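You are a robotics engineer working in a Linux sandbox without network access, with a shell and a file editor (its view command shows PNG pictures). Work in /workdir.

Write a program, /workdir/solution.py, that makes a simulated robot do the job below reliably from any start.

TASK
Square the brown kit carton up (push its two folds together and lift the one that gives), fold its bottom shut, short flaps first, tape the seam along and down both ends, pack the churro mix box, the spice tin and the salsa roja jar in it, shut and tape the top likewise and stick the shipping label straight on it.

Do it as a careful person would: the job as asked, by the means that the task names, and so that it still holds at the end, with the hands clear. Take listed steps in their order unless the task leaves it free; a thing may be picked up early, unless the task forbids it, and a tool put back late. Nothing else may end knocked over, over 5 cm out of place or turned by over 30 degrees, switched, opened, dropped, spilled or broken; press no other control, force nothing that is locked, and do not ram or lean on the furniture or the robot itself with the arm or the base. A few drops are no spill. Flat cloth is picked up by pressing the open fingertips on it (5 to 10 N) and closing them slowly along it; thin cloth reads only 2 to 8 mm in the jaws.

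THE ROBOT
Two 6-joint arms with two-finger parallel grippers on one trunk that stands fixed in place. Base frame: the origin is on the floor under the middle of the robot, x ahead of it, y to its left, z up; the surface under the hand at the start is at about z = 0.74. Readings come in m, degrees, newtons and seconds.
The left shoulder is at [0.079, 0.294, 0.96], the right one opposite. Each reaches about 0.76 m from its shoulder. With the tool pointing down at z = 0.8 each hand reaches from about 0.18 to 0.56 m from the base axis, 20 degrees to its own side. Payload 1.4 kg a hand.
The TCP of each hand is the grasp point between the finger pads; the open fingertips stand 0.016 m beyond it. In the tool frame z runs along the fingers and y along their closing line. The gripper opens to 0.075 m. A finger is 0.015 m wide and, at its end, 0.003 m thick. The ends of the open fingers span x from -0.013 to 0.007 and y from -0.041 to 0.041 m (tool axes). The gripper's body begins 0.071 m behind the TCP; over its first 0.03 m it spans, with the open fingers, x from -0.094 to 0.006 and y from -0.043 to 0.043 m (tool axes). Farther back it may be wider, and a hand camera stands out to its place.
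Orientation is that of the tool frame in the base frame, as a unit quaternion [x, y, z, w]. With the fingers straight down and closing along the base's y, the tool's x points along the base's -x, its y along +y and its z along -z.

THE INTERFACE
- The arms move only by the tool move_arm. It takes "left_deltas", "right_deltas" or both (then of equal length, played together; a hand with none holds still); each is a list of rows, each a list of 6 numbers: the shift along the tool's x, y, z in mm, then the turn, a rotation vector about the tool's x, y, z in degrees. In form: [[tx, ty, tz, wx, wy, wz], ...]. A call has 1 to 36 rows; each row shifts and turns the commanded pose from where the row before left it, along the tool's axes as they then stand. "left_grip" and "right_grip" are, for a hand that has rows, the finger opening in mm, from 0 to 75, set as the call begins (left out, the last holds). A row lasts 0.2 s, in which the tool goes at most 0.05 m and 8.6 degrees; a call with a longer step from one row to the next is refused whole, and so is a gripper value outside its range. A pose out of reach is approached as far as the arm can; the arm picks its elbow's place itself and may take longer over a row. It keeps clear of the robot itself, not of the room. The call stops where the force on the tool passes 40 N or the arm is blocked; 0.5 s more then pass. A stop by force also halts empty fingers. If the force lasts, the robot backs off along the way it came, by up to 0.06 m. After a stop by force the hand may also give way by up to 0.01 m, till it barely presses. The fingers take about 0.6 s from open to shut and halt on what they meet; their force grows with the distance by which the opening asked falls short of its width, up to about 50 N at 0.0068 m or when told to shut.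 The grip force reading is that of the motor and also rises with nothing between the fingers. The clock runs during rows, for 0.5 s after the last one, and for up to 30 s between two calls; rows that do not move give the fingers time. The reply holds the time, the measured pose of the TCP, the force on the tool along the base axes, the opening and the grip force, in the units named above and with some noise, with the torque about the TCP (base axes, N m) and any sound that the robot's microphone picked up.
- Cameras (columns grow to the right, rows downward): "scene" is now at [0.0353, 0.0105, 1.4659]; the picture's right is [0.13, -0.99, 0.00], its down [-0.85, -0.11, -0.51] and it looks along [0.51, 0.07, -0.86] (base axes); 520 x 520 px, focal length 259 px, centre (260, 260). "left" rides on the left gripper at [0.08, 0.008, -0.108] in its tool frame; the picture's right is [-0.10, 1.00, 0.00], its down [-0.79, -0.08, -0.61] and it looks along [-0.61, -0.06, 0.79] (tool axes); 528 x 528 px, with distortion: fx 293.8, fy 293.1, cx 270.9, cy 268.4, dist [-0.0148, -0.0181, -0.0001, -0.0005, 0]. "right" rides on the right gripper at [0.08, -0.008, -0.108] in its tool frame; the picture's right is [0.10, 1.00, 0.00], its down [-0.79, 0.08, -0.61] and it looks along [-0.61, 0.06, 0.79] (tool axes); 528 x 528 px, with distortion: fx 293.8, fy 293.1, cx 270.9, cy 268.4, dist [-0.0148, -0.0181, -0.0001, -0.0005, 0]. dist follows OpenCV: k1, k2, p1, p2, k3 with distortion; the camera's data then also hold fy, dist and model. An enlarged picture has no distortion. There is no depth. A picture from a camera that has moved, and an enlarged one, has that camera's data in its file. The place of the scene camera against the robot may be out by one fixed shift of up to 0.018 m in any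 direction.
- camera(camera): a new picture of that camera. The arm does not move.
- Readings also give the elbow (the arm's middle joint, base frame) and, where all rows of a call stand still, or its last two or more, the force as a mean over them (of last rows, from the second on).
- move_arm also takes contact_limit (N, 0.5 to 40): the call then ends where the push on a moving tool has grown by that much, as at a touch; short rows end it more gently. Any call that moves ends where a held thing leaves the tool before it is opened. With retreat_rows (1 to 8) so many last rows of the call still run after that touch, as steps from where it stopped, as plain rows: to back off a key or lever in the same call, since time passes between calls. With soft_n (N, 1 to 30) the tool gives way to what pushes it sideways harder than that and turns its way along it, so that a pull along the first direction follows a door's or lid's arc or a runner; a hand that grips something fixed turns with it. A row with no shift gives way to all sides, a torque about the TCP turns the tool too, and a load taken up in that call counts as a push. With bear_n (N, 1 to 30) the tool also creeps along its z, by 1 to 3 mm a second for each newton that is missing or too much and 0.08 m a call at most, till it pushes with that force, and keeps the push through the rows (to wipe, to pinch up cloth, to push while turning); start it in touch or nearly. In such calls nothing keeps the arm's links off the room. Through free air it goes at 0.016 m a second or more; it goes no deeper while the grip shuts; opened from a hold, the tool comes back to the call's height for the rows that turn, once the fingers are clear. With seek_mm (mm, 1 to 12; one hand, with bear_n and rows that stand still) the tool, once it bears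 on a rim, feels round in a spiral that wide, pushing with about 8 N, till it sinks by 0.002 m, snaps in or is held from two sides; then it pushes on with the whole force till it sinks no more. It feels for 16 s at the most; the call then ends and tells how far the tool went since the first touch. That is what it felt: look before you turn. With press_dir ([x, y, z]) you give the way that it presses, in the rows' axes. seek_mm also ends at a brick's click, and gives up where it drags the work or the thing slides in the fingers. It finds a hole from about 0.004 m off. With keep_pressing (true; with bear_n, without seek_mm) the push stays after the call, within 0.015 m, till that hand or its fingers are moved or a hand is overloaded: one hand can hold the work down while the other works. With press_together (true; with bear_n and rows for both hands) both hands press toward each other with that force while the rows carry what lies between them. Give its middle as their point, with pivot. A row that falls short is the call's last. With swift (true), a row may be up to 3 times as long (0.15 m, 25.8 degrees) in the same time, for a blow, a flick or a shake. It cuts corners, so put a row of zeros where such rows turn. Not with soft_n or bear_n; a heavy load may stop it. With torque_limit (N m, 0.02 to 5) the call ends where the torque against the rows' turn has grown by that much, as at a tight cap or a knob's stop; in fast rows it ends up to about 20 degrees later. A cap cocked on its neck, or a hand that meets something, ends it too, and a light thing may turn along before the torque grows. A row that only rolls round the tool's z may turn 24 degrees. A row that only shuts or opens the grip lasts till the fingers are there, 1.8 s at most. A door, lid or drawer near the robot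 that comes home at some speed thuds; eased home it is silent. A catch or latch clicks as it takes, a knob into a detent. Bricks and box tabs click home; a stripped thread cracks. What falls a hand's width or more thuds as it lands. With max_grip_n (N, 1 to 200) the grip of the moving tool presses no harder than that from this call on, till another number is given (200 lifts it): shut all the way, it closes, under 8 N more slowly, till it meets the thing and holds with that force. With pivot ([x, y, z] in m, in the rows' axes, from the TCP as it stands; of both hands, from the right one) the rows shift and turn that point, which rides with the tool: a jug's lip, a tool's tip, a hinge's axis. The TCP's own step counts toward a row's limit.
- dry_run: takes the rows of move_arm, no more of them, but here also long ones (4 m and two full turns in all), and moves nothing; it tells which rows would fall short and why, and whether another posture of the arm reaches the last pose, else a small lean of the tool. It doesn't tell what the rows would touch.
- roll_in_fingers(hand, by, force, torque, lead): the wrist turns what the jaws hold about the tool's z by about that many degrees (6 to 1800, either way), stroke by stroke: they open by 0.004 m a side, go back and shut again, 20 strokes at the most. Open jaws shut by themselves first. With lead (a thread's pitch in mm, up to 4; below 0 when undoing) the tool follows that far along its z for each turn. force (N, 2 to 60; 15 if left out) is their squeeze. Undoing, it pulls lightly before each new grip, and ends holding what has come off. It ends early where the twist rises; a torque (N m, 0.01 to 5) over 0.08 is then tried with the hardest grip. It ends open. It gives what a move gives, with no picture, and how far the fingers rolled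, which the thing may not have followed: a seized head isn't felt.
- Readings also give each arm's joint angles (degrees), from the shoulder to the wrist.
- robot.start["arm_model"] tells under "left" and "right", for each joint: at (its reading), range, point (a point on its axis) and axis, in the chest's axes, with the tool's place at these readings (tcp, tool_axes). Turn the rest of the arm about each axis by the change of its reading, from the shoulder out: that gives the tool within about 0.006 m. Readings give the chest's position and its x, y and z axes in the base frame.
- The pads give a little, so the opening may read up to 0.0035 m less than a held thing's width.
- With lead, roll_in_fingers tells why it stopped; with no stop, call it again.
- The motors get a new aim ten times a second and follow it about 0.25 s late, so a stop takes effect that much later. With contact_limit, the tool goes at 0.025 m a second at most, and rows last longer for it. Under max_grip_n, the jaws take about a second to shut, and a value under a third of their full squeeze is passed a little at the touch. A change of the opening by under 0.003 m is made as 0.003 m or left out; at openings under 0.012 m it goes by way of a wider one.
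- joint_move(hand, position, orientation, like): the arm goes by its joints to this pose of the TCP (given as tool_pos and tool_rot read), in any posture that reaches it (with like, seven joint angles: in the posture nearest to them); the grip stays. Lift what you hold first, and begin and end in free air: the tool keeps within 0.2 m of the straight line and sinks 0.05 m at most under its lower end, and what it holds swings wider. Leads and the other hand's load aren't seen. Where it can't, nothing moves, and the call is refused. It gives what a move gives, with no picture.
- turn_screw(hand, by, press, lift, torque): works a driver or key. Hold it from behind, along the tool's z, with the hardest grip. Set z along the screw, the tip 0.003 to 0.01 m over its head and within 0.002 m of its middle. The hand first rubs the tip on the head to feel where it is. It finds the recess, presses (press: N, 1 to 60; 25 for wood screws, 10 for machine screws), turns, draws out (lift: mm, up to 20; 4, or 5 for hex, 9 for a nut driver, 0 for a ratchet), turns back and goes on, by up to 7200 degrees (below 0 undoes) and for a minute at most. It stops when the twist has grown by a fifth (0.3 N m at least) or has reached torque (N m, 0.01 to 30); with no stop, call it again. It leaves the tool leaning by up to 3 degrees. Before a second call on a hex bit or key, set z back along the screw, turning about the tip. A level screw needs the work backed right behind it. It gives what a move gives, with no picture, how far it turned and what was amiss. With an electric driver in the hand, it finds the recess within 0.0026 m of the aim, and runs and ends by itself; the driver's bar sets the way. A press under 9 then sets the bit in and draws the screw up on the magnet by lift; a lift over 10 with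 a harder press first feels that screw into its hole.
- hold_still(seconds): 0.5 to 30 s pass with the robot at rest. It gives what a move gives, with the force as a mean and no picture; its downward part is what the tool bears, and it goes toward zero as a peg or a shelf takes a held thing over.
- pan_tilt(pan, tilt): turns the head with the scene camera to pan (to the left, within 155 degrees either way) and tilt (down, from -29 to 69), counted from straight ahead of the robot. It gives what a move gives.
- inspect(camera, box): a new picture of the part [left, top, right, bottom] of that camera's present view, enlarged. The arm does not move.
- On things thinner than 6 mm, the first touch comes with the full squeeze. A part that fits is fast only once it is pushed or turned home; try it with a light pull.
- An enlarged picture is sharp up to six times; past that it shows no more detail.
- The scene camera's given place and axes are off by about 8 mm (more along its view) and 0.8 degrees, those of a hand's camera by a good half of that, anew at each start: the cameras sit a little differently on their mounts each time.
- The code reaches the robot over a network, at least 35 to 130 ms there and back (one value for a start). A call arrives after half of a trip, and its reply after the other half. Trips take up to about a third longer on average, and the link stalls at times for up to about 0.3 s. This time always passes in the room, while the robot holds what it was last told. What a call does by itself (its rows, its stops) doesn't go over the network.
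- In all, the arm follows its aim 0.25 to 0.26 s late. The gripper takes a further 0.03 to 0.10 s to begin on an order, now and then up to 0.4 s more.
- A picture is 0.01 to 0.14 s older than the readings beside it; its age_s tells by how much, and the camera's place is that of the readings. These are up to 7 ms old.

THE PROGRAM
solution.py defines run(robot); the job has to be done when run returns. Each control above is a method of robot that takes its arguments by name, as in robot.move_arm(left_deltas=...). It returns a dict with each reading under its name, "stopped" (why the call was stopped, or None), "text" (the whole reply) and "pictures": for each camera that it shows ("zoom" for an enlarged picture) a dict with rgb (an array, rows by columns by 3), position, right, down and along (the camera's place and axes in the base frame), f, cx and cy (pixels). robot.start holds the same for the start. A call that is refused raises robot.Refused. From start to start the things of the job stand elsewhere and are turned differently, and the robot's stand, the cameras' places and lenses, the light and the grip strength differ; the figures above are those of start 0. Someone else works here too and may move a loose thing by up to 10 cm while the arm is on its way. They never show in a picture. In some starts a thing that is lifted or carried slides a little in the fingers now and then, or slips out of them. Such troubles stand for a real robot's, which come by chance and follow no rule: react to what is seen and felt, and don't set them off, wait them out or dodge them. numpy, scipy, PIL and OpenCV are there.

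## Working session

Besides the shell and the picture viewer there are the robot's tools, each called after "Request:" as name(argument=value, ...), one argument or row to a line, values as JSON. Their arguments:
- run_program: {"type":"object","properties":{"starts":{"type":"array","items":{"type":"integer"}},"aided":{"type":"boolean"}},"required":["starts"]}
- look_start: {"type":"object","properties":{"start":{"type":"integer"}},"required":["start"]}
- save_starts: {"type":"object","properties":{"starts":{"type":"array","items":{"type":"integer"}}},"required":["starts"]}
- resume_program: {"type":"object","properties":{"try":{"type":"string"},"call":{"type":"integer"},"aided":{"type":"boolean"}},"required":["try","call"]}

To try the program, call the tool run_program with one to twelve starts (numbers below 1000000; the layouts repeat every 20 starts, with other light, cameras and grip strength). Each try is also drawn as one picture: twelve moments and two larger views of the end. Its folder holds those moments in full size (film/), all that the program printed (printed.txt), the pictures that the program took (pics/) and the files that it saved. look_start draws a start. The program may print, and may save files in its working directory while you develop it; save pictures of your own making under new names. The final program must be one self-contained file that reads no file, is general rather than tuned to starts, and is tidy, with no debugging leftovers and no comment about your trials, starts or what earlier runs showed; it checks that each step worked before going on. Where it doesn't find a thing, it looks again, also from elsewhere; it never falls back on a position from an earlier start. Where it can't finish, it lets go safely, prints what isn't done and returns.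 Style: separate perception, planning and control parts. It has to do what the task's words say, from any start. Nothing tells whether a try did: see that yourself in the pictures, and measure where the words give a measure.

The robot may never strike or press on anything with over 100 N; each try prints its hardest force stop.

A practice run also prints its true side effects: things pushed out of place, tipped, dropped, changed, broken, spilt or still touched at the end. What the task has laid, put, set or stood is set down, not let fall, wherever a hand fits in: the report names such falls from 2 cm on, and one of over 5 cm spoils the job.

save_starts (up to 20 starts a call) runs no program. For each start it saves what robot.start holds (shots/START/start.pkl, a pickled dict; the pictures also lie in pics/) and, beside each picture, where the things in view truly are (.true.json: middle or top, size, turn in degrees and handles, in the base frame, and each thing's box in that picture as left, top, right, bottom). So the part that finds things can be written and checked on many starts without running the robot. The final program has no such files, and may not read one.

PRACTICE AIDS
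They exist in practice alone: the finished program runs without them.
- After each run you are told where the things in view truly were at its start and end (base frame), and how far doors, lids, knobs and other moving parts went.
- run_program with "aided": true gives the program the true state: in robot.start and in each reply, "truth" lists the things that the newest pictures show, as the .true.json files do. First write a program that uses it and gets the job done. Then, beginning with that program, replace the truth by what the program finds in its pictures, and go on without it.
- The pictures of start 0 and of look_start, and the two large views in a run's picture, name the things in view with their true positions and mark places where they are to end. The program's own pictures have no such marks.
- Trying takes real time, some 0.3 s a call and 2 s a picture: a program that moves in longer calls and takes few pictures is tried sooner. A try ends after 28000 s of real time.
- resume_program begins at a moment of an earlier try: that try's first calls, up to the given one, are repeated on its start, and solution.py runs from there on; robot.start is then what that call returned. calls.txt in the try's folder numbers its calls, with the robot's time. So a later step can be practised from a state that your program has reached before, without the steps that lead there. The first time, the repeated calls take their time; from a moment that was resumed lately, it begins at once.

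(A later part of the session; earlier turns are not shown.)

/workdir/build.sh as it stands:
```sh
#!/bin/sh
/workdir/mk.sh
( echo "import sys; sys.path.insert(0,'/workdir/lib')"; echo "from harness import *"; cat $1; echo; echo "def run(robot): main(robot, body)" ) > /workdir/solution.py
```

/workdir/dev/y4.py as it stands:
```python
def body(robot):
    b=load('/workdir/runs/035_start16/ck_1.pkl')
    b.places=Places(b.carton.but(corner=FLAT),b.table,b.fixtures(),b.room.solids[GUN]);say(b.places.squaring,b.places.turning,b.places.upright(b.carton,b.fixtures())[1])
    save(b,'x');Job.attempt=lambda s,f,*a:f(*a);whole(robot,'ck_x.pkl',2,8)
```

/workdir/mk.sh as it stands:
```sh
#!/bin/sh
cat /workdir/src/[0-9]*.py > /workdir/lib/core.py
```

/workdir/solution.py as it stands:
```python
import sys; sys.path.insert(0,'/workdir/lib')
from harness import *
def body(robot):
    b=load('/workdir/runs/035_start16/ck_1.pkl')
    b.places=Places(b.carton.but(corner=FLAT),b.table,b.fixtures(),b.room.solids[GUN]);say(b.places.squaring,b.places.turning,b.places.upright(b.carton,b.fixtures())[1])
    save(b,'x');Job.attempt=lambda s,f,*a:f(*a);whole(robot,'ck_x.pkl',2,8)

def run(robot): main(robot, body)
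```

```bash
cd /workdir; cat src/54_carton.py src/58_places.py
```

```text
# ======================================================================================
# Planning: strokes on the carton
# ======================================================================================

SKID = .006  # so far open, the right hand's lower finger rides on the table and the upper one meets the fold
FOLD_TIPS = {LEFT: fingertip(0, -1), RIGHT: fingertip(SKID, 1)}
SQUEEZE, CARTON_WEIGHT = 10., .9


def poses_of(aims):
    return np.array([aim.T for aim in aims])


def fold_aim(carton, hand, style, along, up, force=(0, 0), lean=51):
    """A fingertip at a place in the carton's cross-section."""
    tilt, skew = style
    R = rot(Z, skew) @ rot(X, tilt) @ frame(SIDE[hand] * sin(lean) * X - cos(lean) * Z, -Y)
    return Aim(carton.ground @ placed(R, FOLD_TIPS[hand], np.array([along, 0, up])),
               carton.ground[:3, :3] @ [force[0], 0, force[1]], FOLD_TIPS[hand])


def raising(carton, styles, corner, push, slack=0.):
    """Both hands on the two folds at this corner angle, pushed toward each other."""
    fold = np.array([LENGTH / 2, BOARD]) + (BREADTH + slack) * np.array([cos(corner), sin(corner)])
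    force = push * unit(fold + [LENGTH / 2, 0])
    lean = np.interp(corner, [50, 100], [51, 62])
    return {LEFT: fold_aim(carton, LEFT, styles[LEFT], -LENGTH / 2 - slack, .002, (force[0], -3), lean),
            RIGHT: fold_aim(carton, RIGHT, styles[RIGHT], *fold, -force)}


def skidding(carton, styles, off, up, push=0., press=0.):
    """Both hands beside the folds of the flat carton."""
    return {LEFT: fold_aim(carton, LEFT, styles[LEFT], -LENGTH / 2 - off, .002 + up, (push, -press)),
            RIGHT: fold_aim(carton, RIGHT, styles[RIGHT], LENGTH / 2 + BREADTH + off, .007 + up, (-push, -press))}


def squaring_strokes(carton, styles):
    steps = [skidding(carton, styles, .02, up) for up in (.04, 0)] + [raising(carton, styles, c, 0) for c in (30, 70, 100, 135)]
    return {hand: poses_of([step[hand] for step in steps]) for hand in HANDS}


def plan_squaring(places, table, solids):
    """For each place of the flat carton: each hand's tilt and skew for squaring it there, and a score."""
    styles = {LEFT: [(tilt, skew) for tilt in (0, 10, 20) for skew in (-15, 0, 15)], RIGHT: [(0, skew) for skew in (-25, -12, 0)]}
    origin = Carton((0, 0, 0), corner=FLAT)
    strokes = {hand: np.array([squaring_strokes(origin, dict.fromkeys(HANDS, style))[hand] for style in styles[hand]])
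               for hand in HANDS}
    dislikes = {hand: np.abs(np.array(styles[hand]) - [10 * (hand == LEFT), 0]).sum(1) / 100 for hand in HANDS}
    outline = surface_points(origin.faces())
    for place in places:
        T = planar(*place, 0)
        if min(apply(T, [[-.14, 0, 0], [.29, 0, 0]])[:, 0]) < table[0] + .04 or clearance(apply(T, outline), .008, solids[1:]) < 0:
            yield None, -9
        else:
            scores = {hand: graded(merit(hand, T @ strokes[hand], hand_balls(0), solids, .005), dislikes[hand]) for hand in HANDS}
            yield {hand: styles[hand][scores[hand].argmax()] for hand in HANDS}, sum(s.max() for s in scores.values())


def attitudes(directions, rolls=range(0, 360, 30)):
    return np.array([frame(z, Z + .01 * Y) @ rot(Z, roll) for z in directions for roll in rolls])


def cone(axis, angles):
    """Directions at these angles from an axis."""
    axes = frame(axis, np.array([.3, .5, .8]))
    return [axes @ (sin(a) * heading(b) + cos(a) * Z) for a in angles for b in np.arange(0, 360, min(360, 15 / (sin(a) + .01)))]


def touching(hand, strokes, boards, solids, width=0.):
    """The merit of strokes (n, steps, 4, 4) in which only the tips may touch each step's boards."""
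    balls = hand_balls(width)
    merits = merit(hand, strokes, balls, solids, .012)
    away = np.linalg.norm(balls[:, None, :3] - [fingertip(width, finger) for finger in (-1, 1)], axis=-1).min(1)
    body = np.c_[balls[:, :3], balls[:, 3] + np.minimum(.08 * away - .002, .004)][away > .012]
    for k, step in enumerate(boards):
        keep = merits > 0
        middles, radii = arm_balls(hand, inverse(hand, strokes[keep, k])[0], body)
        merits[keep] = np.minimum(merits[keep], .6 + clearance(middles, radii, step) / .008)
    return merits


def at_tips(axes, points, tip=fingertip()):
    """Tool poses (n, steps, 4, 4) with axes (n, steps or 1, 3, 3) that have the tip at the points (steps, 3)."""
    axes = np.broadcast_to(axes, (len(axes), len(points), 3, 3))
    poses = np.broadcast_to(np.eye(4), axes.shape[:2] + (4, 4)).copy()
    poses[..., :3, :3], poses[..., :3, 3] = axes, points - axes @ tip
    return poses


def approached(strokes, shifts, steps=(0,)):
    """Strokes (n, steps, 4, 4) followed by the poses from which they are begun or to which they are left."""
    extra = strokes[:, steps].copy()
    extra[..., :3, 3] += shifts
    return np.concatenate([strokes, extra], 1)


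def graded(merits, dislikes):
    return np.where(merits > 0, merits - dislikes, -9)


def pick(strokes, merits, dislikes):
    scores = graded(merits, dislikes)
    return strokes[scores.argmax()], scores.max()


def pick_pair(strokes, scores, balls, enough=.03):
    """The best stroke of each hand among those in which the two arms keep apart, step by step."""
    best, bodies = {}, {}
    for hand in HANDS:
        usable = np.flatnonzero(scores[hand] > -9)
        if not len(usable):
            return None, -9
        middles, radii = arm_balls(hand, inverse(hand, strokes[hand][usable])[0], balls[hand])
        intrusion = (radii - SIDE[hand] * middles[..., 1]).max(-1).mean(-1)
        chosen = np.union1d(*(np.argsort(weight * intrusion - scores[hand][usable])[:12] for weight in (0, 25)))
        best[hand], bodies[hand] = usable[chosen], (middles[chosen], radii)
    room = np.array([apart((middles, bodies[LEFT][1]), bodies[RIGHT]).min(-1) for middles in bodies[LEFT][0]])
    joint = graded(np.minimum(1.5 * room / enough - .5, 1), 1 - (scores[LEFT][best[LEFT], None] + scores[RIGHT][best[RIGHT]]) / 2)
    chosen = np.unravel_index(joint.argmax(), joint.shape)
    return {hand: strokes[hand][best[hand][k]] for hand, k in zip(HANDS, chosen)}, joint.max()


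PAD_SLANTS = [(0, 0)] + [(r * cos(a), r * sin(a)) for r in (7, 14) for a in range(0, 360, 45)]  # up to here the rubber meets a board
BARE_SLANTS = [(r * cos(a), r * sin(a)) for r in (28, 42, 55) for a in range(0, 360, 45)]


def slanted(normal, slants, rolls=range(0, 360, 30)):
    """Tool axes that lean from a board's inward normal by these angles toward the tool's x and y, and how far they lean."""
    leans = np.array([turn([y, -x, 0]) for x, y in slants])
    return (attitudes([normal], rolls)[:, None] @ leans).reshape(-1, 3, 3), np.tile(np.linalg.norm(slants, axis=1), len(rolls))


def plan_sliding(start, goal, table, solids):
    """Fingertips pressed on the flat carton along its way, and their opening: both hands steer it, or else the right one draws it."""
    path = np.array([planar(*place, TABLE) for place in np.linspace(start.place, goal.place, 4)])

    def presses(hand, alongs, slants, width):
        axes, leans = slanted(-Z, slants)
        spots = np.array([(x, y, .009 + .02 * max(x, 0)) for x in alongs for y in (0, -.035, -.075)])
        strokes = np.concatenate([path @ at_tips(axes[:, None], spot[None]) for spot in spots])
        merits = merit(hand, approached(strokes, .03 * Z), hand_balls(width), solids, .012) * (strokes[..., 0, 3].min(1) > table[0] + .03)
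        return strokes, graded(merits, np.tile(leans / 50, len(spots)) + np.repeat(3 * np.abs(spots - [alongs[0], 0, 0]).sum(1), len(axes)))

    if abs(goal.place[2] - start.place[2]) > 5:
        strokes, scores = {}, {}
        for hand, alongs in ((LEFT, (-.06, -.085, -.02)), (RIGHT, (.17, .22))):
            strokes[hand], scores[hand] = presses(hand, alongs, PAD_SLANTS, 0)
        poses, score = pick_pair(strokes, scores, dict.fromkeys(HANDS, hand_balls(0)))
        if score > -9:
            return (poses, 0), score
    strokes, scores = presses(RIGHT, (.075, .03, .12), [(0, 0), (8, 0), (15, 0), (-12, 0)], OPEN)
    return ({RIGHT: strokes[scores.argmax()]}, OPEN), scores.max()


def turning_path(start, goal, angle, lift):
    """Poses of the carton as it is lifted, rolled about its length and set down."""
    corners = apply(inv(start.T), start.faces().reshape(-1, 3))
    path = [start.T]
    for t in np.linspace(0, 1, 2 + max(1, abs(angle) // 22)):
        place = start.place + (goal.place - start.place) * t
        middle = start.T[:3, 3] + (goal.T[:3, 3] - start.T[:3, 3]) * t
        R = rot(Z, place[2] - start.place[2]) @ start.T[:3, :3] @ rot(X, angle * t)
        path.append(pose([*middle[:2], TABLE + lift - (corners @ R[2]).min()], R))
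    return np.array(path + [pose(goal.T[:3, 3], path[-1][:3, :3])])


LEADING_GAP = .07  # of the fingers round a flap


def plan_flap_grip(carton, end, wall, path, bends, solids):
    """A hand that holds a flap, bent out by these angles along the carton's path: its poses, then those to come from and to leave to."""
    side = rot(Y, 180 - 90 * WALLS.index(wall))
    crease = side @ ([0, end * LONG_HINGE, (BREADTH + BOARD) / 2] if wall in LONG else [0, end * SHORT_HINGE, (LENGTH + BOARD) / 2])
    flaps = path @ np.array([pose(crease, side @ rot(X, end * bend)) for bend in bends])
    styles = np.array(list(itertools.product((0, -.03, .03), range(-60, 61, 10), (-1, 1))))
    grips = np.array([pose([along, end * .036, 0], rot(Z, lean) @ frame(-end * Y, sign * X)) for along, lean, sign in styles])
    strokes = approached(flaps @ grips[:, None], .065 * end * path[[0, -1], :3, 1], (0, -1))
    others = sheets(np.delete(carton.faces(), 4 + 2 * WALLS.index(wall) + (end > 0), 0))
    plans = []
    for hand in HANDS:
        merits = touching(hand, strokes, [others], solids, LEADING_GAP)
        crossing = np.maximum(-SIDE[hand] * apply_all(strokes[:, 0], -.2 * Z)[:, 1], 0)
        poses, score = pick(strokes, merits, np.abs(styles) @ [6, .003, 0] + 4 * crossing + .3 * (wall in SHORT))
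        plans.append(((hand, poses), score))
    return max(plans, key=lambda plan: plan[1])


def plan_leading(start, goal, solids):
    """Sliding the carton by one of the flaps that stand out."""
    path = turning_path(start, goal, 0, .002)
    ends = [-1] * (start.stance == LYING and not start.base) + [1] * bool(start.long.max() < 20)
    walls = ("back", *SHORT) if start.stance == LYING else LONG
    return max((plan_flap_grip(start, end, wall, path, np.zeros(len(path)), solids) for end in ends for wall in walls),
               key=lambda plan: plan[1], default=(None, -9))


STANDING = np.array([(0, 18, 0), (20, 3, .004), (40, 0, .016), (60, 4, .018), (78, 7, .012), (78, 7, 0), (90, -4, 0)])  # roll, flap's bend, lift


def plan_standing(lying, goal, solids):
    """Rolling the carton up by the upper flap of its near end; its far lower edge is set down first."""
    corners = apply(inv(lying.T), lying.faces().reshape(-1, 3))
    edge = np.array([0, corners[:, 1].max(), -FLANK])
    upright = pose(goal.T[:3, 3], goal.ground[:3, :3] @ rot(X, -90))
    path = []
    for roll, _, lift in STANDING:
        t = min(roll / STANDING[-2, 0], 1)
        R = rot(Z, t * (goal.place[2] - lying.place[2])) @ lying.T[:3, :3] @ rot(X, -roll)
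        path.append(placed(R, edge, apply(lying.T, edge) * (1 - t) + apply(upright, edge) * t + lift * Z))
    return plan_flap_grip(lying, -1, "back", np.array(path), STANDING[:, 1], solids)


TURNING_GAPS = .07, .055, .04  # of the left fingers


def plan_turning(start, goal, angle, solids):
    """For a carton with a shut end: the left hand's two fingertips turn it, the right hand's one is its pivot."""
    path = turning_path(start, goal, angle, .015 if angle else .003)
    ends = {hand: apply_all(path, -SIDE[hand] * END * X) for hand in HANDS}
    boards = [[solid(T, [2 * END, .25, 2 * FLANK])] for T in path]
    styles = np.array(list(itertools.product([-14, -7, 0, 6, 12] + [-45, -30, 28, 40] * (not angle), range(0, 360, 15))))
    grips = np.array([rot(X, roll) @ frame(X, Z) @ rot(Y, skew) for skew, roll in styles])
    left = at_tips(path[:, :3, :3] @ grips[:, None], ends[LEFT])
    outward = .025 * path[[0, -1], :3, 0]
    picks = [(*pick(left, touching(LEFT, approached(left, -outward, (0, -1)), boards, solids, width),
                    np.abs(styles[:, 0]) / 70 + 15 * (TURNING_GAPS[0] - width)), width) for width in TURNING_GAPS]
    left, left_score, width = max(picks, key=lambda found: found[1])
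    yaws = np.array([rot(Z, azimuth(T[:3, 0])) for T in path])
    axes, leans = slanted(-X, PAD_SLANTS + BARE_SLANTS)
    right = at_tips(yaws @ axes[:, None], ends[RIGHT])
    right, right_score = pick(right, touching(RIGHT, approached(right, outward, (0, -1)), boards, solids), leans / 100)
    return ({LEFT: left, RIGHT: right}, path[:, :3, 0], width), min(left_score, right_score)


def on_flap(carton, wall, angle, radius, along=0.):
    """A point on the outside of an upper flap that is folded in by the angle, and the way to push it."""
    out = {"left": -X, "right": X, "front": Y, "back": -Y}[wall]
    hinge = out * LENGTH / 2 + (SHORT_HINGE - LONG_HINGE) * Z if wall in SHORT else out * BREADTH / 2
    normal = out * cos(angle) + Z * sin(angle)
    point = hinge + radius * (Z * cos(angle) - out * sin(angle)) + BOARD * normal + along * (Y if wall in SHORT else X)
    return apply(carton.lid, point), -carton.lid[:3, :3] @ normal


def against_flap(carton, wall, steps, axes, along=0., width=0.):
    """Strokes (n, steps, 4, 4) whose fingers just touch a flap at each angle and radius, the ways to push,
    and how far the tips stay off the flap."""
    points, pushes = map(np.array, zip(*(on_flap(carton, wall, angle, radius, along) for angle, radius in steps)))
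    radial = np.array([on_flap(carton, wall, angle, radius + 1, along)[0] for angle, radius in steps]) - points
    strokes = at_tips(axes[:, None], points)
    edges = np.einsum("nij,pj->npi", axes, finger_edges(width) - fingertip())
    off = np.where(edges @ radial.T < FLAP - np.array(steps)[:, 1], edges @ pushes.T, 0).max(1)
    strokes[..., :3, 3] -= off[..., None] * pushes
    return strokes, pushes, off


FOLDING_GAP, FLAP_RADIUS = .05, .058
BACKING = [(-25, .033), (2, .033)]  # so near its crease, a flap holds the carton against a push from the other side


def folding(*angles):
    return [(angle, FLAP_RADIUS) for angle in angles]


def plan_creasing(carton, solids):
    """Each hand straddles its short flap and backs or folds it with the outer finger's rubber, on which a loose carton cannot slide askew."""
    steps = BACKING + folding(-12, 0, 20, 40, 58, 75)
    strokes, scores, pushes = {}, {}, {}
    boards = [sheets(carton.but(short=max(angle, 0)).faces()) for angle, _ in steps]
    styles = np.array(list(itertools.product((20, 30, 40), (-15, 0, 15), (-30, -20, -10, 0, 10, 20, 30))))
    for hand in HANDS:
        points, pushes[hand] = map(np.array, zip(*(on_flap(carton, hand, *step) for step in steps)))
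        axes = np.array([carton.lid[:3, :3] @ rot(Z, yaw) @ rot(Y, -SIDE[hand] * lean) @ rot(X, roll) for lean, yaw, roll in styles])
        strokes[hand] = approached(np.concatenate([at_tips((axes @ frame(-Z, side * Y))[:, None], points, fingertip(FOLDING_GAP, -side * SIDE[hand]))
                                                   for side in (-1, 1)]), .055 * Z, (0, 4))
        merits = touching(hand, strokes[hand], boards, solids, FOLDING_GAP)
        scores[hand] = graded(merits, np.tile(np.abs(styles - [30, 0, 0]) @ [.005, .02, .004], 2))
    poses, score = pick_pair(strokes, scores, dict.fromkeys(HANDS, hand_balls(FOLDING_GAP)))
    return (poses, pushes), score


CREASED = 28  # the angle at which a short flap rests after its creasing


def plan_overbending(carton, deepest, solids):
    """Each hand bends its creased short flap past level with both fingertips."""
    steps = folding(0, CREASED, 55, 85, 112, deepest)
    strokes, scores, pushes = {}, {}, {}
    boards = [sheets(carton.but(short=max(angle, CREASED)).faces()) for angle, _ in steps]
    styles = np.array(list(itertools.product(range(10, 50, 8), (-1, 1), (-15, 0, 15), (-8, 0, 8))))
    for hand in HANDS:
        axes = np.array([carton.lid[:3, :3] @ rot(Z, yaw) @ rot(X, roll) @ rot(Y, -SIDE[hand] * lean) @ frame(-Z, side * X)
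                         for lean, side, yaw, roll in styles])
        strokes[hand], pushes[hand], _ = against_flap(carton, hand, steps, axes, 0, FOLDING_GAP)
        merits = touching(hand, strokes[hand], boards, solids, FOLDING_GAP)
        scores[hand] = graded(merits, np.abs(styles - [30, 0, 0, 0]) @ [.005, 0, .02, .02])
    poses, score = pick_pair(strokes, scores, dict.fromkeys(HANDS, hand_balls(FOLDING_GAP)))
    return (poses, pushes), score


FAR_FLAP = folding(-20, 0, 18, 38, 62, 90)

# The near long flap: its angle, and the left hand's roll about the seam and its opening.
NEAR_FLAP = np.array([(0, 22, .06), (18, 22, .06), (36, 18, .06), (55, 12, .06), (72, 5, .05), (90, 0, .036)])
HOLD_ALONG = -.055


def plan_long_flaps(carton, solids):
    """The right fingertip shuts the far flap while the left hand grips the near one; that hand then shuts it and stands on both."""
    R = carton.lid[:3, :3]

    def boards(far, near):
        return sheets(carton.but(short=90, long=np.maximum([far, near], carton.long)).faces())

    wanted = R @ unit([-.6, -.1, -1])
    axes = attitudes(cone(wanted, (0, 12, 24, 36)), range(0, 360, 20))
    right, far_pushes, off = against_flap(carton, "front", FAR_FLAP, axes, HOLD_ALONG + .065)
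    right_scores = graded(touching(RIGHT, right, [boards(angle, 0) for angle, _ in FAR_FLAP], solids),
                          1 - axes[:, :, 2] @ wanted + 30 * off[:, 2:].max(1))

    points, near_pushes = map(np.array, zip(*(on_flap(carton, "back", angle, FLAP_RADIUS, HOLD_ALONG) for angle in NEAR_FLAP[:, 0])))
    middle = on_flap(carton, "back", 0, .048, HOLD_ALONG)[0] + BOARD / 2 * near_pushes[0]
    styles = np.array(list(itertools.product((10, 20, 30, 40), (-1, 1), (-10, 0, 10, 20))))
    left = np.array([[pose(middle, R @ rot(Y, -lean) @ frame(-Z, side * X))]
                     + [placed(R @ rot(X, roll) @ rot(Z, yaw) @ rot(Y, -lean) @ frame(-Z, side * X), fingertip(width, side), point)
                        for (_, roll, width), point in zip(NEAR_FLAP, points)] for lean, side, yaw in styles])
    left_boards = [boards(0, 0)] + [boards(90, angle) for angle in NEAR_FLAP[:3, 0]]
    merits = touching(LEFT, approached(left, .055 * Z), left_boards, solids, NEAR_FLAP[0, 2])
    left_scores = graded(merits, np.abs(styles - [30, -1, 0]) @ [.01, .1, .005])

    count = len(FAR_FLAP)
    steps = np.arange(count + len(NEAR_FLAP))
    poses, score = pick_pair({LEFT: left[:, np.maximum(steps - count + 1, 0)], RIGHT: right[:, np.minimum(steps, count - 1)]},
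                             {LEFT: left_scores, RIGHT: right_scores}, {LEFT: hand_balls(NEAR_FLAP[0, 2]), RIGHT: hand_balls(0)})
    return poses and ((poses[RIGHT][:count], far_pushes), poses[LEFT][0], (poses[LEFT][count:], near_pushes)), score


def gun_pose(roller, way, elevation):
    """The upright gun with its roller at a point; at elevation 0 the handle leads along the way."""
    u = -(way * cos(elevation) + Z * sin(elevation))
    v = Z * cos(elevation) - way * sin(elevation)
    return placed(np.c_[u, v, np.cross(u, v)], ROLLER, roller)


BEND = np.pi / 2 * ROLLER_RADIUS  # the roller's way round an edge
TAIL = END + BEND + .052  # where the tape begins and ends
FIRST_WALL, LAST_WALL = 112, 2  # the gun's elevation on the right and on the left wall
TAPING_GRASP = gun_grasp(1, -2)


def on_seam(carton, along, elevation, off=0.):
    """The gun with its roller on the tape's way, counted from the middle toward the left end, and the way to press."""
    past = abs(along) - END
    angle = 90 * np.clip(past / BEND, 0, 1)
    normal = -np.sign(along) * sin(angle) * X + cos(angle) * Z
    touch = np.array([-np.clip(along, -END, END), 0, BOARD - max(past - BEND, 0)])
    roller = apply(carton.lid, touch + (ROLLER_RADIUS + off) * normal)
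    return gun_pose(roller, -carton.lid[:3, 0], elevation), -carton.lid[:3, :3] @ normal


def plan_taping(carton, solids):
    """The left hand's hold on the top while the roller is on the left wall."""
    poses = np.array([on_seam(carton, *step)[0] @ TAPING_GRASP for step in ((END + BEND, LAST_WALL, .012), (TAIL, LAST_WALL))])
    balls = np.vstack([hand_balls(gripped_width(GUN)), thing_balls(GUN, inv(TAPING_GRASP))])
    axes = attitudes(cone(-Z, (0, 12, 24, 36, 45)))
    spots = np.array(list(itertools.product((-.03, 0, .03), (-.04, 0, .04), [BOARD])))
    holds = np.concatenate([at_tips(axes[:, None], apply(carton.lid, [spot])) for spot in spots])
    merits = touching(LEFT, approached(holds, .03 * Z), [sheets(carton.but(short=90, long=90).faces())], solids)
    middles, radii = arm_balls(RIGHT, inverse(RIGHT, poses)[0], balls)
    usable = merits > 0
    room = apart(arm_balls(LEFT, inverse(LEFT, holds[usable, 0])[0], hand_balls(0)), (middles.reshape(-1, 3), np.tile(radii, 2)))
    merits[usable] = np.minimum(merits[usable], room / .03 - .4)
    dislikes = (1 + holds[:, 0, 2, 2]) + np.repeat(2 * spots[:, 0] + .06 + 2 * np.abs(spots[:, 1]), len(axes))
    return pick(holds[:, 0], merits, dislikes)


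# ======================================================================================
# Planning: where on the table each part of the job is done
# ======================================================================================

DRIFT = np.array([0, .01, -4])  # of the carton's place as it is squared


def plan_with(plan, *arguments, solids, gun):
    """A plan that keeps off the gun if it can."""
    result, score = plan(*arguments, solids + gun)
    return result if score > .1 else plan(*arguments, solids)[0]


def standing_sweep(lying, goal, solids, gun):
    hand, poses = plan_with(plan_standing, lying, goal, solids=solids, gun=gun)
    return Swept([(hand, poses, LEADING_GAP)], [lying, goal, lying.but(place=goal.place)])


def laying_sweep(start, lying, solids, gun):
    poses, lengthwise, width = plan_with(plan_turning, start, lying, -90, solids=solids, gun=gun)
    return Swept([(hand, [shifted(T, -SIDE[hand] * off * along) for T, along in zip(poses[hand], lengthwise) for off in (0, .03)],
                   width * (hand == LEFT)) for hand in HANDS], [start, lying])


class Places:
    """The carton's places for each part of the job, and what is swept over before and after the bottom is taped."""

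    def __init__(self, flat, table, solids, gun):
        front, self.flat = table[0], flat.place
        self.taping = np.array([max(.425, front + .105), -.165, -82])
        self.labelling = [self.taping, self.taping + [0, -.035, 17], self.taping + [0, -.06, 0], self.taping + [0, .08, 0]]
        packings = [(x, y, -88) for y in (-.035, -.06) for x in (.4, .38, .36) for x in [max(x, front + .1)]]
        self.packing = np.array(max(packings, key=lambda place: min(
            clearance(surface_points(Carton(place, ON_BOTTOM).faces()), 0, solids[1:]), .055)))

        def turning_over(place):
            lying = Carton(place, short=90, long=90)
            scores = plan_turning(lying.but(stance=ON_FLAPS), lying, -90, solids)[1], self.upright(lying, solids)[1]
            return min(*scores, .4) - 3 * lying.off(self.taping)

        shifts = [(0, 0, 0), (0, 0, -8), (0, .03, -4), (0, -.035, -8), (-.03, -.035, -10), (-.03, -.065, -14), (0, -.07, -12)]
        self.turning = max((np.maximum(self.taping + shift, [front + .1, -1, -180]) for shift in shifts), key=turning_over)

        def ranked(places, obstacles, cost):
            plans = [(score - 1.5 * flat.off(place) - .1 * (flat.off(place) > 0) - cost(place), np.array(place), styles, score)
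                     for place, (styles, score) in zip(places, plan_squaring(places, table, obstacles))]
            return sorted(plans, key=lambda plan: -plan[0])

        def unwieldy(place):
            return -np.mean([np.clip(self.upright(Carton(place + shift), solids)[1], -1, .5) for shift in (DRIFT, [-.015, 0, 4])])

        grid = itertools.product(np.arange(.37, .51, .03), np.arange(-.17, .02, .03), (-102, -95, -88))
        best = ranked([flat.place, *grid], solids, lambda place: 5 * max(.43 - place[0], 0) + 5 * max(place[1] + .08, 0))[:12]
        costs = {tuple(plan[1]): unwieldy(plan[1]) for plan in best}
        plans = ranked(list(costs), solids, lambda place: costs[place] + .4) + ranked(list(costs), solids + gun, costs.get)
        rank, self.squaring, styles, self.squaring_score = max(plans, key=lambda plan: plan[0])
        if rank < -3:
            raise Failure("there is no place to square the carton")
        self.early = Swept([(hand, poses, 0) for hand, poses in squaring_strokes(flat.but(place=self.squaring), styles).items()],
                           [flat.but(place=place) for place in np.linspace(flat.place, self.squaring, 5)])
        lying = Carton(self.squaring + DRIFT)
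        self.early += standing_sweep(lying, self.upright(lying, solids)[0], solids, gun) + Swept(cartons=[Carton(self.taping, ON_FLAPS)])
        self.late = self.turning_over_sweep(solids, [])

    def upright(self, lying, solids):
        """Where best to stand the lying carton on its far end, and the score for that."""
        others = [(self.packing[0], y, yaw) for y, yaw in ((-.1, -80), (-.04, -78), (-.1, -70), (-.16, -75), (-.05, -68))]
        plans = []
        for place in [self.taping if lying.loose else self.packing, *others]:
            goal = Carton(place, ON_FLAPS if lying.loose else ON_BOTTOM)
            plans.append((goal, plan_standing(lying, goal, solids)[1] - .15 * bool(plans)))
            if plans[-1][1] > .55:
                break
        return max(plans, key=lambda plan: plan[1])

    def turning_over_sweep(self, solids, gun):
        lying = Carton(self.turning, short=90, long=90)
        return (laying_sweep(lying.but(stance=ON_FLAPS), lying, solids, gun) + standing_sweep(lying, self.upright(lying, solids)[0], solids, gun)
                + Swept(cartons=[Carton(self.packing, ON_BOTTOM)]))
```

```bash
cd /workdir; sed -n 272,442p src/80_job.py; ./build.sh dev/y4.py
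```

```text
        rig.stroke({LEFT: poses[LEFT][:1], RIGHT: poses[RIGHT][2:3]})
        self.note_carton(self.carton.but(short=CREASED))
        force = self.fold(RIGHT, poses[RIGHT][3:7], pushes[RIGHT][3:7], 4.5, lambda level: Aim(poses[LEFT][1], level, tips[LEFT]), widths)

        def holding(level):
            return Aim(poses[RIGHT][6], level + max(.9 * force - level @ pushes[RIGHT][6], 0) / pushes[RIGHT][6][2] * Z, tips[RIGHT])

        rig.stroke({LEFT: poses[LEFT][:3][[1, 0, 2]], RIGHT: [holding(0 * Z)]})
        force = (force + self.fold(LEFT, poses[LEFT][3:7], pushes[LEFT][3:7], force, holding, widths)) / 2
        rig.stroke({hand: [Aim(poses[hand][7], force * pushes[hand][7], tips[hand])] for hand in HANDS}, speed=.1, wait=1)
        rig.stroke({hand: poses[hand][[6, 5, 4, -1]] for hand in HANDS}, speed=.15)
        if not self.see_carton() or abs(self.carton.corner - 90) > 12:
            raise Failure("the carton went askew under its short flaps")

    def overbend_short_flaps(self):
        """Bends both short flaps past level until they stay level."""
        rig = self.rig
        deepest, seconds = (134, 24) if self.packed else (140, 10)
        poses, pushes = planned(*plan_overbending(self.carton, deepest, self.room.without("carton")), "fold the short flaps")
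        rig.travel({hand: poses[hand][0] for hand in HANDS}, dict.fromkeys(HANDS, FOLDING_GAP))
        self.expect_carton()
        rig.stroke({hand: [poses[hand][1], Aim(poses[hand][2], 2.5 * pushes[hand][2])] for hand in HANDS}, speed=.1)
        self.note_carton(self.carton.but(short=60))
        forces = np.full(2, 4.5)
        for k in (3, 4, 5, 5):
            rig.stroke({hand: [Aim(poses[hand][k], force * pushes[hand][k])] for hand, force in zip(HANDS, forces)}, speed=.1)
            forces = np.clip(forces + [.8 * rig.lacking(hand, pushes[hand][k]) for hand in HANDS], 2, 9)
            forces = np.clip(forces, forces.mean() - .6, forces.mean() + .6)
        rig.pause(seconds)
        self.creased = max(rig.lag(hand) @ pushes[hand][5] for hand in HANDS) < .012
        rig.stroke({hand: [*poses[hand][[4, 3, 2, 1]], shifted(poses[hand][1], .04 * Z)] for hand in HANDS}, speed=.15)
        if not self.creased:
            raise Failure("the short flaps did not go down far enough")
        self.note_carton(self.carton.but(short=90))
        self.see_carton()

    def fold_short_flaps(self):
        solids = self.room.without("carton")
        if min(plan_creasing(self.carton, solids)[1], plan_overbending(self.carton, 140, solids)[1]) < -.3:
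            self.shift(self.places.taping)
        if self.carton.short.min() < 15:
            self.crease_short_flaps()
        self.overbend_short_flaps()

    def shut_long_flaps(self):
        """Folds the far long flap, then the near one; the left hand stays on both of them."""
        rig = self.rig
        (far, far_pushes), grip, (near, near_pushes) = planned(*plan_long_flaps(self.carton, self.room.without("carton")),
                                                                "fold the long flaps")
        half_shut = self.carton.long[1] > 25
        rig.travel({LEFT: shifted(grip, .055 * Z), RIGHT: far[0]}, {LEFT: NEAR_FLAP[0, 2], RIGHT: 0})
        self.expect_carton()
        if half_shut:
            rig.stroke({RIGHT: [*far[1:], Aim(far[-1], -20 * Z)]}, speed=.1)
            rig.stroke({LEFT: near[1:-1]}, speed=.1)
            rig.stroke({LEFT: near[-1:]}, openings={LEFT: NEAR_FLAP[-1, 2]})
        else:
            rig.stroke({LEFT: [grip]})
            rig.grip({LEFT: .001}, max_grip_n=200)
            force = self.fold(RIGHT, far[1:], far_pushes[1:], 6.5, lambda level: Aim(grip, level - 5 * Z), np.zeros(len(far)))
            rig.stroke({LEFT: [grip], RIGHT: [Aim(far[-1], -20 * Z)]})
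            rig.grip({LEFT: NEAR_FLAP[0, 2]})
            self.fold(LEFT, near, near_pushes, force, lambda level: Aim(far[-1], .75 * level - 20 * Z), NEAR_FLAP[:, 2])
        rig.stroke({LEFT: [Aim(near[-1], -17 * Z)], RIGHT: [backed(far[-1], .05)]}, speed=.1)
        if rig.lag(LEFT)[2] < -.012:
            raise Failure("the long flaps do not lie flat")
        self.note_carton(self.carton.but(short=90, long=90))

    def take_gun(self):
        for _ in range(3):
            self.stage_gun()
            try:
                if self.take(RIGHT, GUN, TAPING_GRASP):
                    return
            except Stopped:
                self.rig.loads[RIGHT] = None
            self.find(GUN)
        raise Failure("the tape gun could not be picked up")

    def tape(self):
        """Runs one strip up the right wall, along the seam and down the left wall, and cuts it; true if it took."""
        rig = self.rig
        self.see_carton()
        roller, brink = Roller(rig, self.carton), END + BEND + .012
        rig.travel({RIGHT: roller.aim(-TAIL, FIRST_WALL, .035).T})
        for _ in range(3):
            roller.sight()
            roller.glide((-TAIL, FIRST_WALL, .012))
            if roller.stick(-TAIL, -brink, FIRST_WALL):
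                break
            roller.glide((-brink, FIRST_WALL, .02), (-TAIL, FIRST_WALL, .035))
        else:
            raise Failure("the tape did not take on the right wall")
        roller.glide((-brink, FIRST_WALL), (-END - BEND, 110, .008), (-END - BEND / 2, 106, .012), (-END + .016, 100, .012))
        roller.bear(-END + .016, 100, rolling=False)
        roller.bear(-.065, 95)
        roller.bear(-.02, 92)
        self.lift_left()
        ran = [roller.bear(along, elevation) for along, elevation in ((.02, 68), (.06, 40), (END - .014, LAST_WALL))]
        roller.glide((END - .014, LAST_WALL), (END + BEND / 2, LAST_WALL, .012), (brink, LAST_WALL, .012))
        hold = planned(*plan_taping(self.carton, self.room.without("carton")), "hold the carton against the roller")
        rig.travel({LEFT: shifted(hold, .03 * Z)}, {LEFT: 0})
        rig.stroke({LEFT: [hold, Aim(hold, -16 * Z)]})
        stuck = roller.stick(brink, TAIL, LAST_WALL)
        roller.glide((TAIL, LAST_WALL), (TAIL + .01, LAST_WALL, .008))
        self.lift_left()
        roller.glide((TAIL + .015, 40, .008), (TAIL + .015, 65, .02), (TAIL + .015, 65, .05))
        return any(ran) and stuck

    def lift_left(self):
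        hold = self.rig.aims[LEFT].T
        self.rig.stroke({LEFT: [hold, shifted(hold, .04 * Z)]}, speed=.15)
        self.rest(LEFT)

    def seal(self):
        """Folds the upper end shut, short flaps first, and tapes it."""
        self.stage_gun()
        if not self.creased:
            self.fold_short_flaps()
        self.shift(self.places.taping, .025)
        self.shut_long_flaps()
        self.take_gun()
        taped = self.tape()
        self.put(RIGHT, self.poses[GUN])
        self.see_carton(self.carton.but(long=50))
        if not taped or self.carton.long.min() < 80:
            raise Failure("the tape does not hold the flaps")
        self.creased = False

    # ---- packing and labelling ----

    def pick_for_packing(self, name, beside):
        """Picks one of the goods up with a grasp that leaves room in the carton, after laying it handier if need be."""
        grips, rooms = plan_packing_grasps(self.carton, name, beside)

        def handier():
            goals = free_places(name, self.poses[name][:2, 3], self.table, self.room.without(name, "table"), Swept(cartons=[self.carton]))
            goals = goals[np.argsort(effort(goals, self.poses[name]) - 4 * goals[:, 1, 3])[:600]]
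            picks = packing_picks(name, goals, grips, rooms, self.room.without(name)).max((1, 2))
            return goals[picks > -9], effort(goals[picks > -9], self.poses[name]) - picks[picks > -9]

        for _ in range(4):
            scores = packing_picks(name, self.poses[name][None], grips, rooms, self.room.without(name))[0]
            side, k = np.unravel_index(scores.argmax(), scores.shape)
            if scores.max() <= -9:
                self.carry(name, handier)
            elif self.take(LEFT, name, symmetries(name)[side] @ grips[k]):
                self.rig.loads[LEFT].T = self.rig.loads[LEFT].T @ symmetries(name)[side]
                return grips[k]
            else:
                self.find(name)
        raise Failure(f"the {name} could not be picked up")

    def pack(self, name):
        """Sets one of the goods down on the carton's floor."""
        rig = self.rig
        if name in self.packed:
            return
        self.shift(self.places.packing, .035)
        self.rest(RIGHT)
        beside = [s for other, T in self.packed.items() for s in thing_solids(other, self.carton.ground @ T)]
        grip = self.pick_for_packing(name, beside)
        self.see_carton()
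        way = plan_packing_way(self.carton, name, grip, beside)
        rig.travel({LEFT: way[-1]})
        self.expect_carton()
        for level, legs in ((5, way[5:4:-1]), (2, way[4:1:-1]), (0, way[1::-1])):
            rig.stroke({LEFT: legs}, speed=.09)
            if rig.lag(LEFT)[2] < -.018:
                rig.stroke({LEFT: way[level + 1:]})
                raise Failure(f"the {name} does not go down into the carton")
```

```bash
cd /workdir; cat src/60_rig.py
```

```text
# ======================================================================================
# Control: the robot, moved in true (calibrated) poses
# ======================================================================================

ROW_TIME, ROW_SHIFT, ROW_TURN, ROWS_A_CALL = .2, .048, 8.2, 36


class Stopped(Failure):
    """The robot ended a move early."""


class Load:
    """What a hand carries: its name, its pose in the tool frame, its weight and where that acts."""

    def __init__(self, name, T, weight=0., middle=(0, 0, 0)):
        self.name, self.T, self.weight, self.middle = name, T, weight, apply(T, middle)


class Rig:
    def __init__(self, robot, room):
        self.robot, self.room, self.calibration = robot, room, Calibration()
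        self.reply, self.read_poses, self.readings, self.widths = {}, {}, {}, {}
        self.read(robot.start)
        self.commanded = dict(self.read_poses)
        self.aims = {hand: Aim(self.tool(hand)) for hand in HANDS}
        self.openings = dict(self.widths)
        self.loads = {hand: None for hand in HANDS}
        self.routes = {hand: [] for hand in HANDS}
        self.scene = robot.start["pictures"]["scene"]

    def read(self, reply):
        self.reply = reply
        for hand in HANDS:
            self.read_poses[hand] = pose(reply[hand + "_tool_pos"], Rotation.from_quat(reply[hand + "_tool_rot"]).as_matrix())
            self.readings[hand] = np.delete(reply[hand + "_joint angles"], 2)
            exact = inverse(hand, self.read_poses[hand])[0]
            if np.abs(exact - self.readings[hand]).max() < .5:
                self.readings[hand] = exact
            self.widths[hand] = reply[hand + "_gripper_width"]

    def angles(self, hand):
        return self.readings[hand] + self.calibration.offsets[hand]

    def tool(self, hand):
        return forward(hand, self.angles(hand))

    def balls(self, hand, width=None):
        load = self.loads[hand]
        carried = thing_balls(load.name, load.T) if load else NO_BALLS
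        return np.vstack([hand_balls(self.widths[hand] if width is None else width), carried])

    def body(self, hand):
        return arm_balls(hand, self.angles(hand), self.balls(hand))

    def recalibrate(self, calibration):
        self.calibration = calibration
        self.aims = {hand: Aim(self.tool(hand)) for hand in HANDS}

    def command_for(self, hand, q, aim=None):
        """The pose to command so that the arm comes to rest at the true angles q."""
        ahead = q - self.calibration.offsets[hand]
        if self.loads[hand]:
            ahead = ahead + give(hand, q, self.loads[hand].middle, self.loads[hand].weight * Z)
        if aim is not None and aim.force.any():
            ahead = ahead + give(hand, q, aim.at, aim.force)
        return forward(hand, np.clip(ahead, LIMITS[:, 0] + .5, LIMITS[:, 1] - .5))

    def send(self, commands, openings=None, **options):
        """Plays lists of commanded poses, one per row."""
        count = max(len(poses) for poses in commands.values())
        for first in range(0, count, ROWS_A_CALL):
            call = dict(options)
            for hand, poses in commands.items():
                rows = []
                for k in range(first, min(count, first + ROWS_A_CALL)):
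                    target = poses[min(k, len(poses) - 1)]
                    step = inv(self.commanded[hand]) @ target
                    rows.append(np.r_[1000 * step[:3, 3], rotation_vector(step[:3, :3])].tolist())
                    self.commanded[hand] = target
                call[hand + "_deltas"] = rows
                if first == 0 and hand in (openings or {}):
                    self.openings[hand] = openings[hand]
                    call[hand + "_grip"] = 1000 * float(openings[hand])
            self.read(self.robot.move_arm(**call))
            stop = self.reply["stopped"]
            if stop:
                self.commanded.update({hand: self.read_poses[hand] for hand in commands})
                if "held thing" in stop and not any(self.loads[hand] for hand in commands):
                    done = first + int(next((word for word in stop.split() if word.isdigit()), ROWS_A_CALL))
                    return self.send(self.paced({hand: poses[done:] or poses[-1:] for hand, poses in commands.items()}), **options)
                self.aims.update({hand: Aim(self.tool(hand)) for hand in commands})
                raise Stopped(stop)

    def stroke(self, paths, speed=.12, turning=35, openings=None, wait=0., **options):
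        """Takes the hands through their lists of aims or poses, in step and in straight lines."""
        paths = {hand: [a if isinstance(a, Aim) else Aim(a) for a in path] for hand, path in paths.items()}
        commands = {hand: [] for hand in paths}
        last, aims = dict(self.commanded), dict(self.aims)

        def command(hand, aim):
            q, margin = inverse(hand, aim.T)
            if margin < -15:
                raise Failure(f"a pose is out of the {hand} arm's reach")
            return self.command_for(hand, q, aim)

        for k in range(max(len(path) for path in paths.values())):
            goals = {hand: path[min(k, len(path) - 1)] for hand, path in paths.items()}
            ends = {hand: command(hand, aim) for hand, aim in goals.items()}
            spans = np.array([gap(last[hand], ends[hand]) for hand in paths]).max(0)
            count = max(1, int(np.ceil((spans / [speed, turning]).max() / ROW_TIME - .1)))
            for hand in paths:
                drift = inv(command(hand, aims[hand])) @ last[hand]
                for t in np.arange(1, count + 1) / count:
                    commands[hand].append(command(hand, aims[hand].toward(goals[hand], t)) @ between(drift, np.eye(4), t))
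            last.update(ends)
            aims.update(goals)
        self.aims = aims
        rest = round(wait / ROW_TIME)
        self.send(self.paced({hand: poses + poses[-1:] * rest for hand, poses in commands.items()}), openings, **options)

    def paced(self, commands, factor=1):
        """Splits the rows that are too long."""
        result = {hand: [] for hand in commands}
        last = dict(self.commanded)
        for poses in zip(*commands.values()):
            spans = np.array([gap(last[hand], T) for hand, T in zip(commands, poses)]).max(0)
            count = int((spans / [ROW_SHIFT, ROW_TURN]).max() / factor) + 1
            for hand, T in zip(commands, poses):
                result[hand] += [between(last[hand], T, (k + 1) / count) for k in range(count)]
                last[hand] = T
        return result

    def grip(self, openings, wait=.4, **options):
        self.send({hand: [self.commanded[hand]] * max(1, round(wait / ROW_TIME)) for hand in openings}, openings, **options)

    def pause(self, seconds):
        while seconds > .4:
            self.read(self.robot.hold_still(seconds=min(seconds, 30.)))
            seconds -= 30

    def travel(self, goals, openings=None, ignoring=()):
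        """Brings the hands to their poses through free air, together where they can."""
        openings = openings or {}
        solids = self.room.without(*ignoring)
        balls = {hand: self.balls(hand, max(self.widths[hand], openings.get(hand, 0))) for hand in HANDS}
        targets = {}
        for hand, T in goals.items():
            targets[hand], margin = inverse(hand, T)
            if margin < -3:
                raise Failure(f"a pose is out of the {hand} arm's reach")
        for order in itertools.permutations(goals):
            at, routes = {hand: self.angles(hand) for hand in HANDS}, {}
            try:
                for hand in order:
                    other = arm_balls(OTHER[hand], at[OTHER[hand]], balls[OTHER[hand]])
                    routes[hand] = find_route(hand, at[hand], targets[hand], balls[hand], solids, other, self.routes[hand])
                    at[hand] = targets[hand]
                break
            except Failure:
                if order[-1] == next(iter(goals)):
                    raise
        self.routes.update(routes)
        pace = 1 if any(self.loads[hand] for hand in goals) else 2
        rows = {hand: self.timed(hand, route, pace) for hand, route in routes.items()}
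        if len(rows) == 2:
            first, second = order
            for delay in range(len(rows[first]) + 1):
                timing = {first: rows[first], second: rows[second][:1] * delay + rows[second]}
                count = max(len(q) for q in timing.values())
                timing = {hand: np.array(q + q[-1:] * (count - len(q))) for hand, q in timing.items()}
                if apart(*(arm_balls(hand, timing[hand], balls[hand]) for hand in HANDS)).min() > .03:
                    break
            rows = timing
        commands = {hand: [self.command_for(hand, q) for q in angles[1:]] for hand, angles in rows.items()}
        self.aims.update({hand: Aim(T) for hand, T in goals.items()})
        self.send(self.paced(commands, pace), openings, **({"swift": True} if pace > 1 else {}))

    @staticmethod
    def timed(hand, route, pace):
        """The joint angles at each row of a route, slower around its corners."""
        rows = [route[0]]
        for a, b in zip(route, route[1:]):
            tools = forward(hand, np.linspace(a, b, 9))
            span = max((np.array(gap(p, q)) / [ROW_SHIFT, ROW_TURN]).max() for p, q in zip(tools, tools[1:])) * 8.3
            steps = np.ones(int(span / pace) + 1 + (pace > 1))
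            steps[[0, -1]] = 1 / pace
            rows += [a + (b - a) * t for t in np.cumsum(steps) / steps.sum()]
        return rows

    def settle(self, *hands, within=.002):
        """Moves hands that stand in free air by what they still lack to their aims."""
        commands = {}
        for hand in hands:
            lack = self.aims[hand].T @ inv(self.tool(hand))
            distance, angle = gap(self.aims[hand].T, self.tool(hand))
            if distance > within or angle > 1.5:
                commands[hand] = [lack @ self.commanded[hand]]
        if commands:
            self.send(self.paced(commands))

    def holds(self, hand):
        """Whether the jaws are still as far apart as their load keeps them."""
        load = self.loads[hand]
        return load is not None and (load.name == LABEL or abs(self.widths[hand] - gripped_width(load.name)) < .007)

    def idle(self, hand):
        return self.loads[hand] is None and not self.aims[hand].force.any()

    def lag(self, hand):
        """From where the aimed point of the tool is to where it should be."""
        aim = self.aims[hand]
        return apply(aim.T, aim.at) - apply(self.tool(hand), aim.at)

    def exerted(self, hand):
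        """The force that the aimed point of the tool exerts, judged by the yielding of the joints."""
        aim = self.aims[hand]
        return aim.force + np.linalg.solve(compliance(hand, self.angles(hand), aim.at), self.lag(hand))

    def heard(self, sound):
        return any(sound in line.partition("heard:")[2] for line in self.reply["text"].splitlines())

    def lacking(self, hand, push):
        """The force along the push that would take up the hand's lag in that direction."""
        return self.lag(hand) @ push / (push @ compliance(hand, self.angles(hand), self.aims[hand].at) @ push)

    def face_table(self):
        """Turns the head, where the scene camera rides on it, to the middle of the table."""
        if "head pan, tilt" in self.robot.start:
            self.read(self.robot.pan_tilt(pan=-15, tilt=57))
            self.scene = self.robot.camera(camera="scene")["pictures"]["scene"]

    def view(self, camera, around=None, bare=()):
        """A new view; the scene camera's is enlarged to the given points. What a bare hand holds is not masked."""
        if around is None:
            picture = self.robot.camera(camera=camera)["pictures"][camera]
        else:
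            whole = View("scene", self.scene, picture_pose(self.scene) @ self.calibration.errors["scene"])
            uv, size = whole.project(around), np.array(whole.rgb.shape[1::-1])
            low, high = np.clip(uv.min(0), 0, size - 60), np.clip(uv.max(0), 60, size)
            picture = self.robot.inspect(camera="scene", box=[int(c) for c in (*low, *high)])["pictures"]["zoom"]
        view = View(camera, picture, picture_pose(picture))
        view.readings = dict(self.readings)
        view.mount = view.T if camera == "scene" else inv(self.read_poses[camera]) @ view.T
        view.T = self.calibration.camera_pose(view)
        for hand in HANDS:
            view.hide(*(arm_balls(hand, self.angles(hand), hand_balls(self.widths[hand])) if hand in bare else self.body(hand)))
        if camera == "scene" and np.linalg.norm(view.T[:2, 3]) > .2:
            view.hide(np.linspace([0, 0, .6], [0, 0, 1.45], 30), np.full(30, .035))
            view.hide(np.array([[.03, y, 1.47] for y in (-.05, 0, .05)]), np.full(3, .06))
        return view
```

Request:
resume_program(
  try="035_start16",
  call=53,
  aided=true,
)

```text
start 16: the program ran to its end; ended at 188 s after 70 calls; force stops 0; side effects: tk carton front bottom is still touched; tk carton back bottom is still touched; picture: runs/043_start16/film.png
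truly, at the start (base frame, m): brown kit carton middle [0.528, -0.083, 0.742], turned -94.0 degrees; churro mix box middle [0.439, 0.095, 0.759], turned 136.0 degrees; brown kit carton inside top [0.483, -0.08, 0.818], turned -94.0 degrees; spice tin middle [0.568, 0.252, 0.756], turned -12.0 degrees; salsa roja jar middle [0.424, 0.303, 0.76], turned 141.0 degrees; shipping label middle [0.665, 0.175, 0.815], turned -90.0 degrees; brown kit carton front bottom flap middle [0.439, -0.077, 0.742], turned to 0.0 degrees (shut 90.0, open 0.0); brown kit carton left bottom flap middle [0.445, -0.042, 0.748], turned to 0.0 degrees (shut 90.0, open 0.0); brown kit carton back bottom flap middle [0.429, -0.226, 0.751], turned to 0.0 degrees (shut 90.0, open 0.0); brown kit carton left wall middle [0.53, -0.048, 0.748], turned to 2.0 degrees (shut 90.0, open 0.0); brown kit carton back wall middle [0.518, -0.232, 0.751], turned to 178.0 degrees (shut 90.0, open 0.0); brown kit carton left top flap middle [0.615, -0.053, 0.748], turned to 0.0 degrees (shut 90.0, open 0.0); brown kit carton front top flap middle [0.616, -0.089, 0.742], turned to 0.0 degrees (shut 90.0, open 0.0); brown kit carton back top flap middle [0.606, -0.238, 0.751], turned to 0.0 degrees (shut 90.0, open 0.0); folded teal t-shirt middle [0.576, 0.738, 0.791], turned -90.0 degrees
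truly, at the end (base frame, m): brown kit carton middle [0.356, -0.174, 0.862], turned -91.0 degrees; salsa roja jar middle [0.424, 0.303, 0.76], turned 141.0 degrees; brown kit carton back bottom flap middle [0.504, -0.175, 0.955], turned to 5.4 degrees (shut 90.0, open 0.0); brown kit carton front bottom flap middle [0.356, -0.175, 0.951], turned to 3.9 degrees (shut 90.0, open 0.0); brown kit carton left bottom flap middle [0.433, -0.098, 0.926], turned to 67.4 degrees (shut 90.0, open 0.0); brown kit carton back wall middle [0.51, -0.175, 0.866], turned to 89.6 degrees (shut 90.0, open 0.0); brown kit carton right bottom flap middle [0.43, -0.255, 0.933], turned to 54.8 degrees (shut 90.0, open 0.0); brown kit carton left wall middle [0.435, -0.063, 0.864], turned to 90.4 degrees (shut 90.0, open 0.0); brown kit carton right wall middle [0.432, -0.287, 0.864], turned to 90.4 degrees (shut 90.0, open 0.0); brown kit carton front top flap middle [0.371, -0.175, 0.776], turned to 19.0 degrees (shut 90.0, open 0.0); brown kit carton left top flap middle [0.437, -0.064, 0.779], turned to 1.2 degrees (shut 90.0, open 0.0); brown kit carton back top flap middle [0.513, -0.175, 0.778], turned to -0.9 degrees (shut 90.0, open 0.0); brown kit carton right top flap middle [0.434, -0.287, 0.779], turned to 0.0 degrees (shut 90.0, open 0.0); red tape gun middle [0.547, -0.425, 0.769], turned 59.0 degrees; carton leaflet middle [0.889, -0.175, 0.873], turned -90.0 degrees
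truly, parts that move: brown kit carton front bottom flap turns from 90 (shut) to 0 (open) degrees: 0 at the start, -3.4 to 3.9 on the way, 3.9 at the end; brown kit carton left bottom flap turns from 90 (shut) to 0 (open) degrees: 0 at the start, 0 to 126.9 on the way, 67.4 at the end; brown kit carton back bottom flap turns from 90 (shut) to 0 (open) degrees: 0 at the start, -10.7 to 5.4 on the way, 5.4 at the end; brown kit carton left wall turns from 90 (shut) to 0 (open) degrees: 2 at the start, 2 to 135 on the way, 90.4 at the end; brown kit carton back wall turns from 90 (shut) to 0 (open) degrees: 178 at the start, 45 to 178 on the way, 89.6 at the end; brown kit carton left top flap turns from 90 (shut) to 0 (open) degrees: 0 at the start, 0 to 2.4 on the way, 1.2 at the end; brown kit carton front top flap turns from 90 (shut) to 0 (open) degrees: 0 at the start, -0.1 to 19 on the way, 19 at the end; brown kit carton back top flap turns from 90 (shut) to 0 (open) degrees: 0 at the start, -0.9 to 1.2 on the way, -0.9 at the end
```

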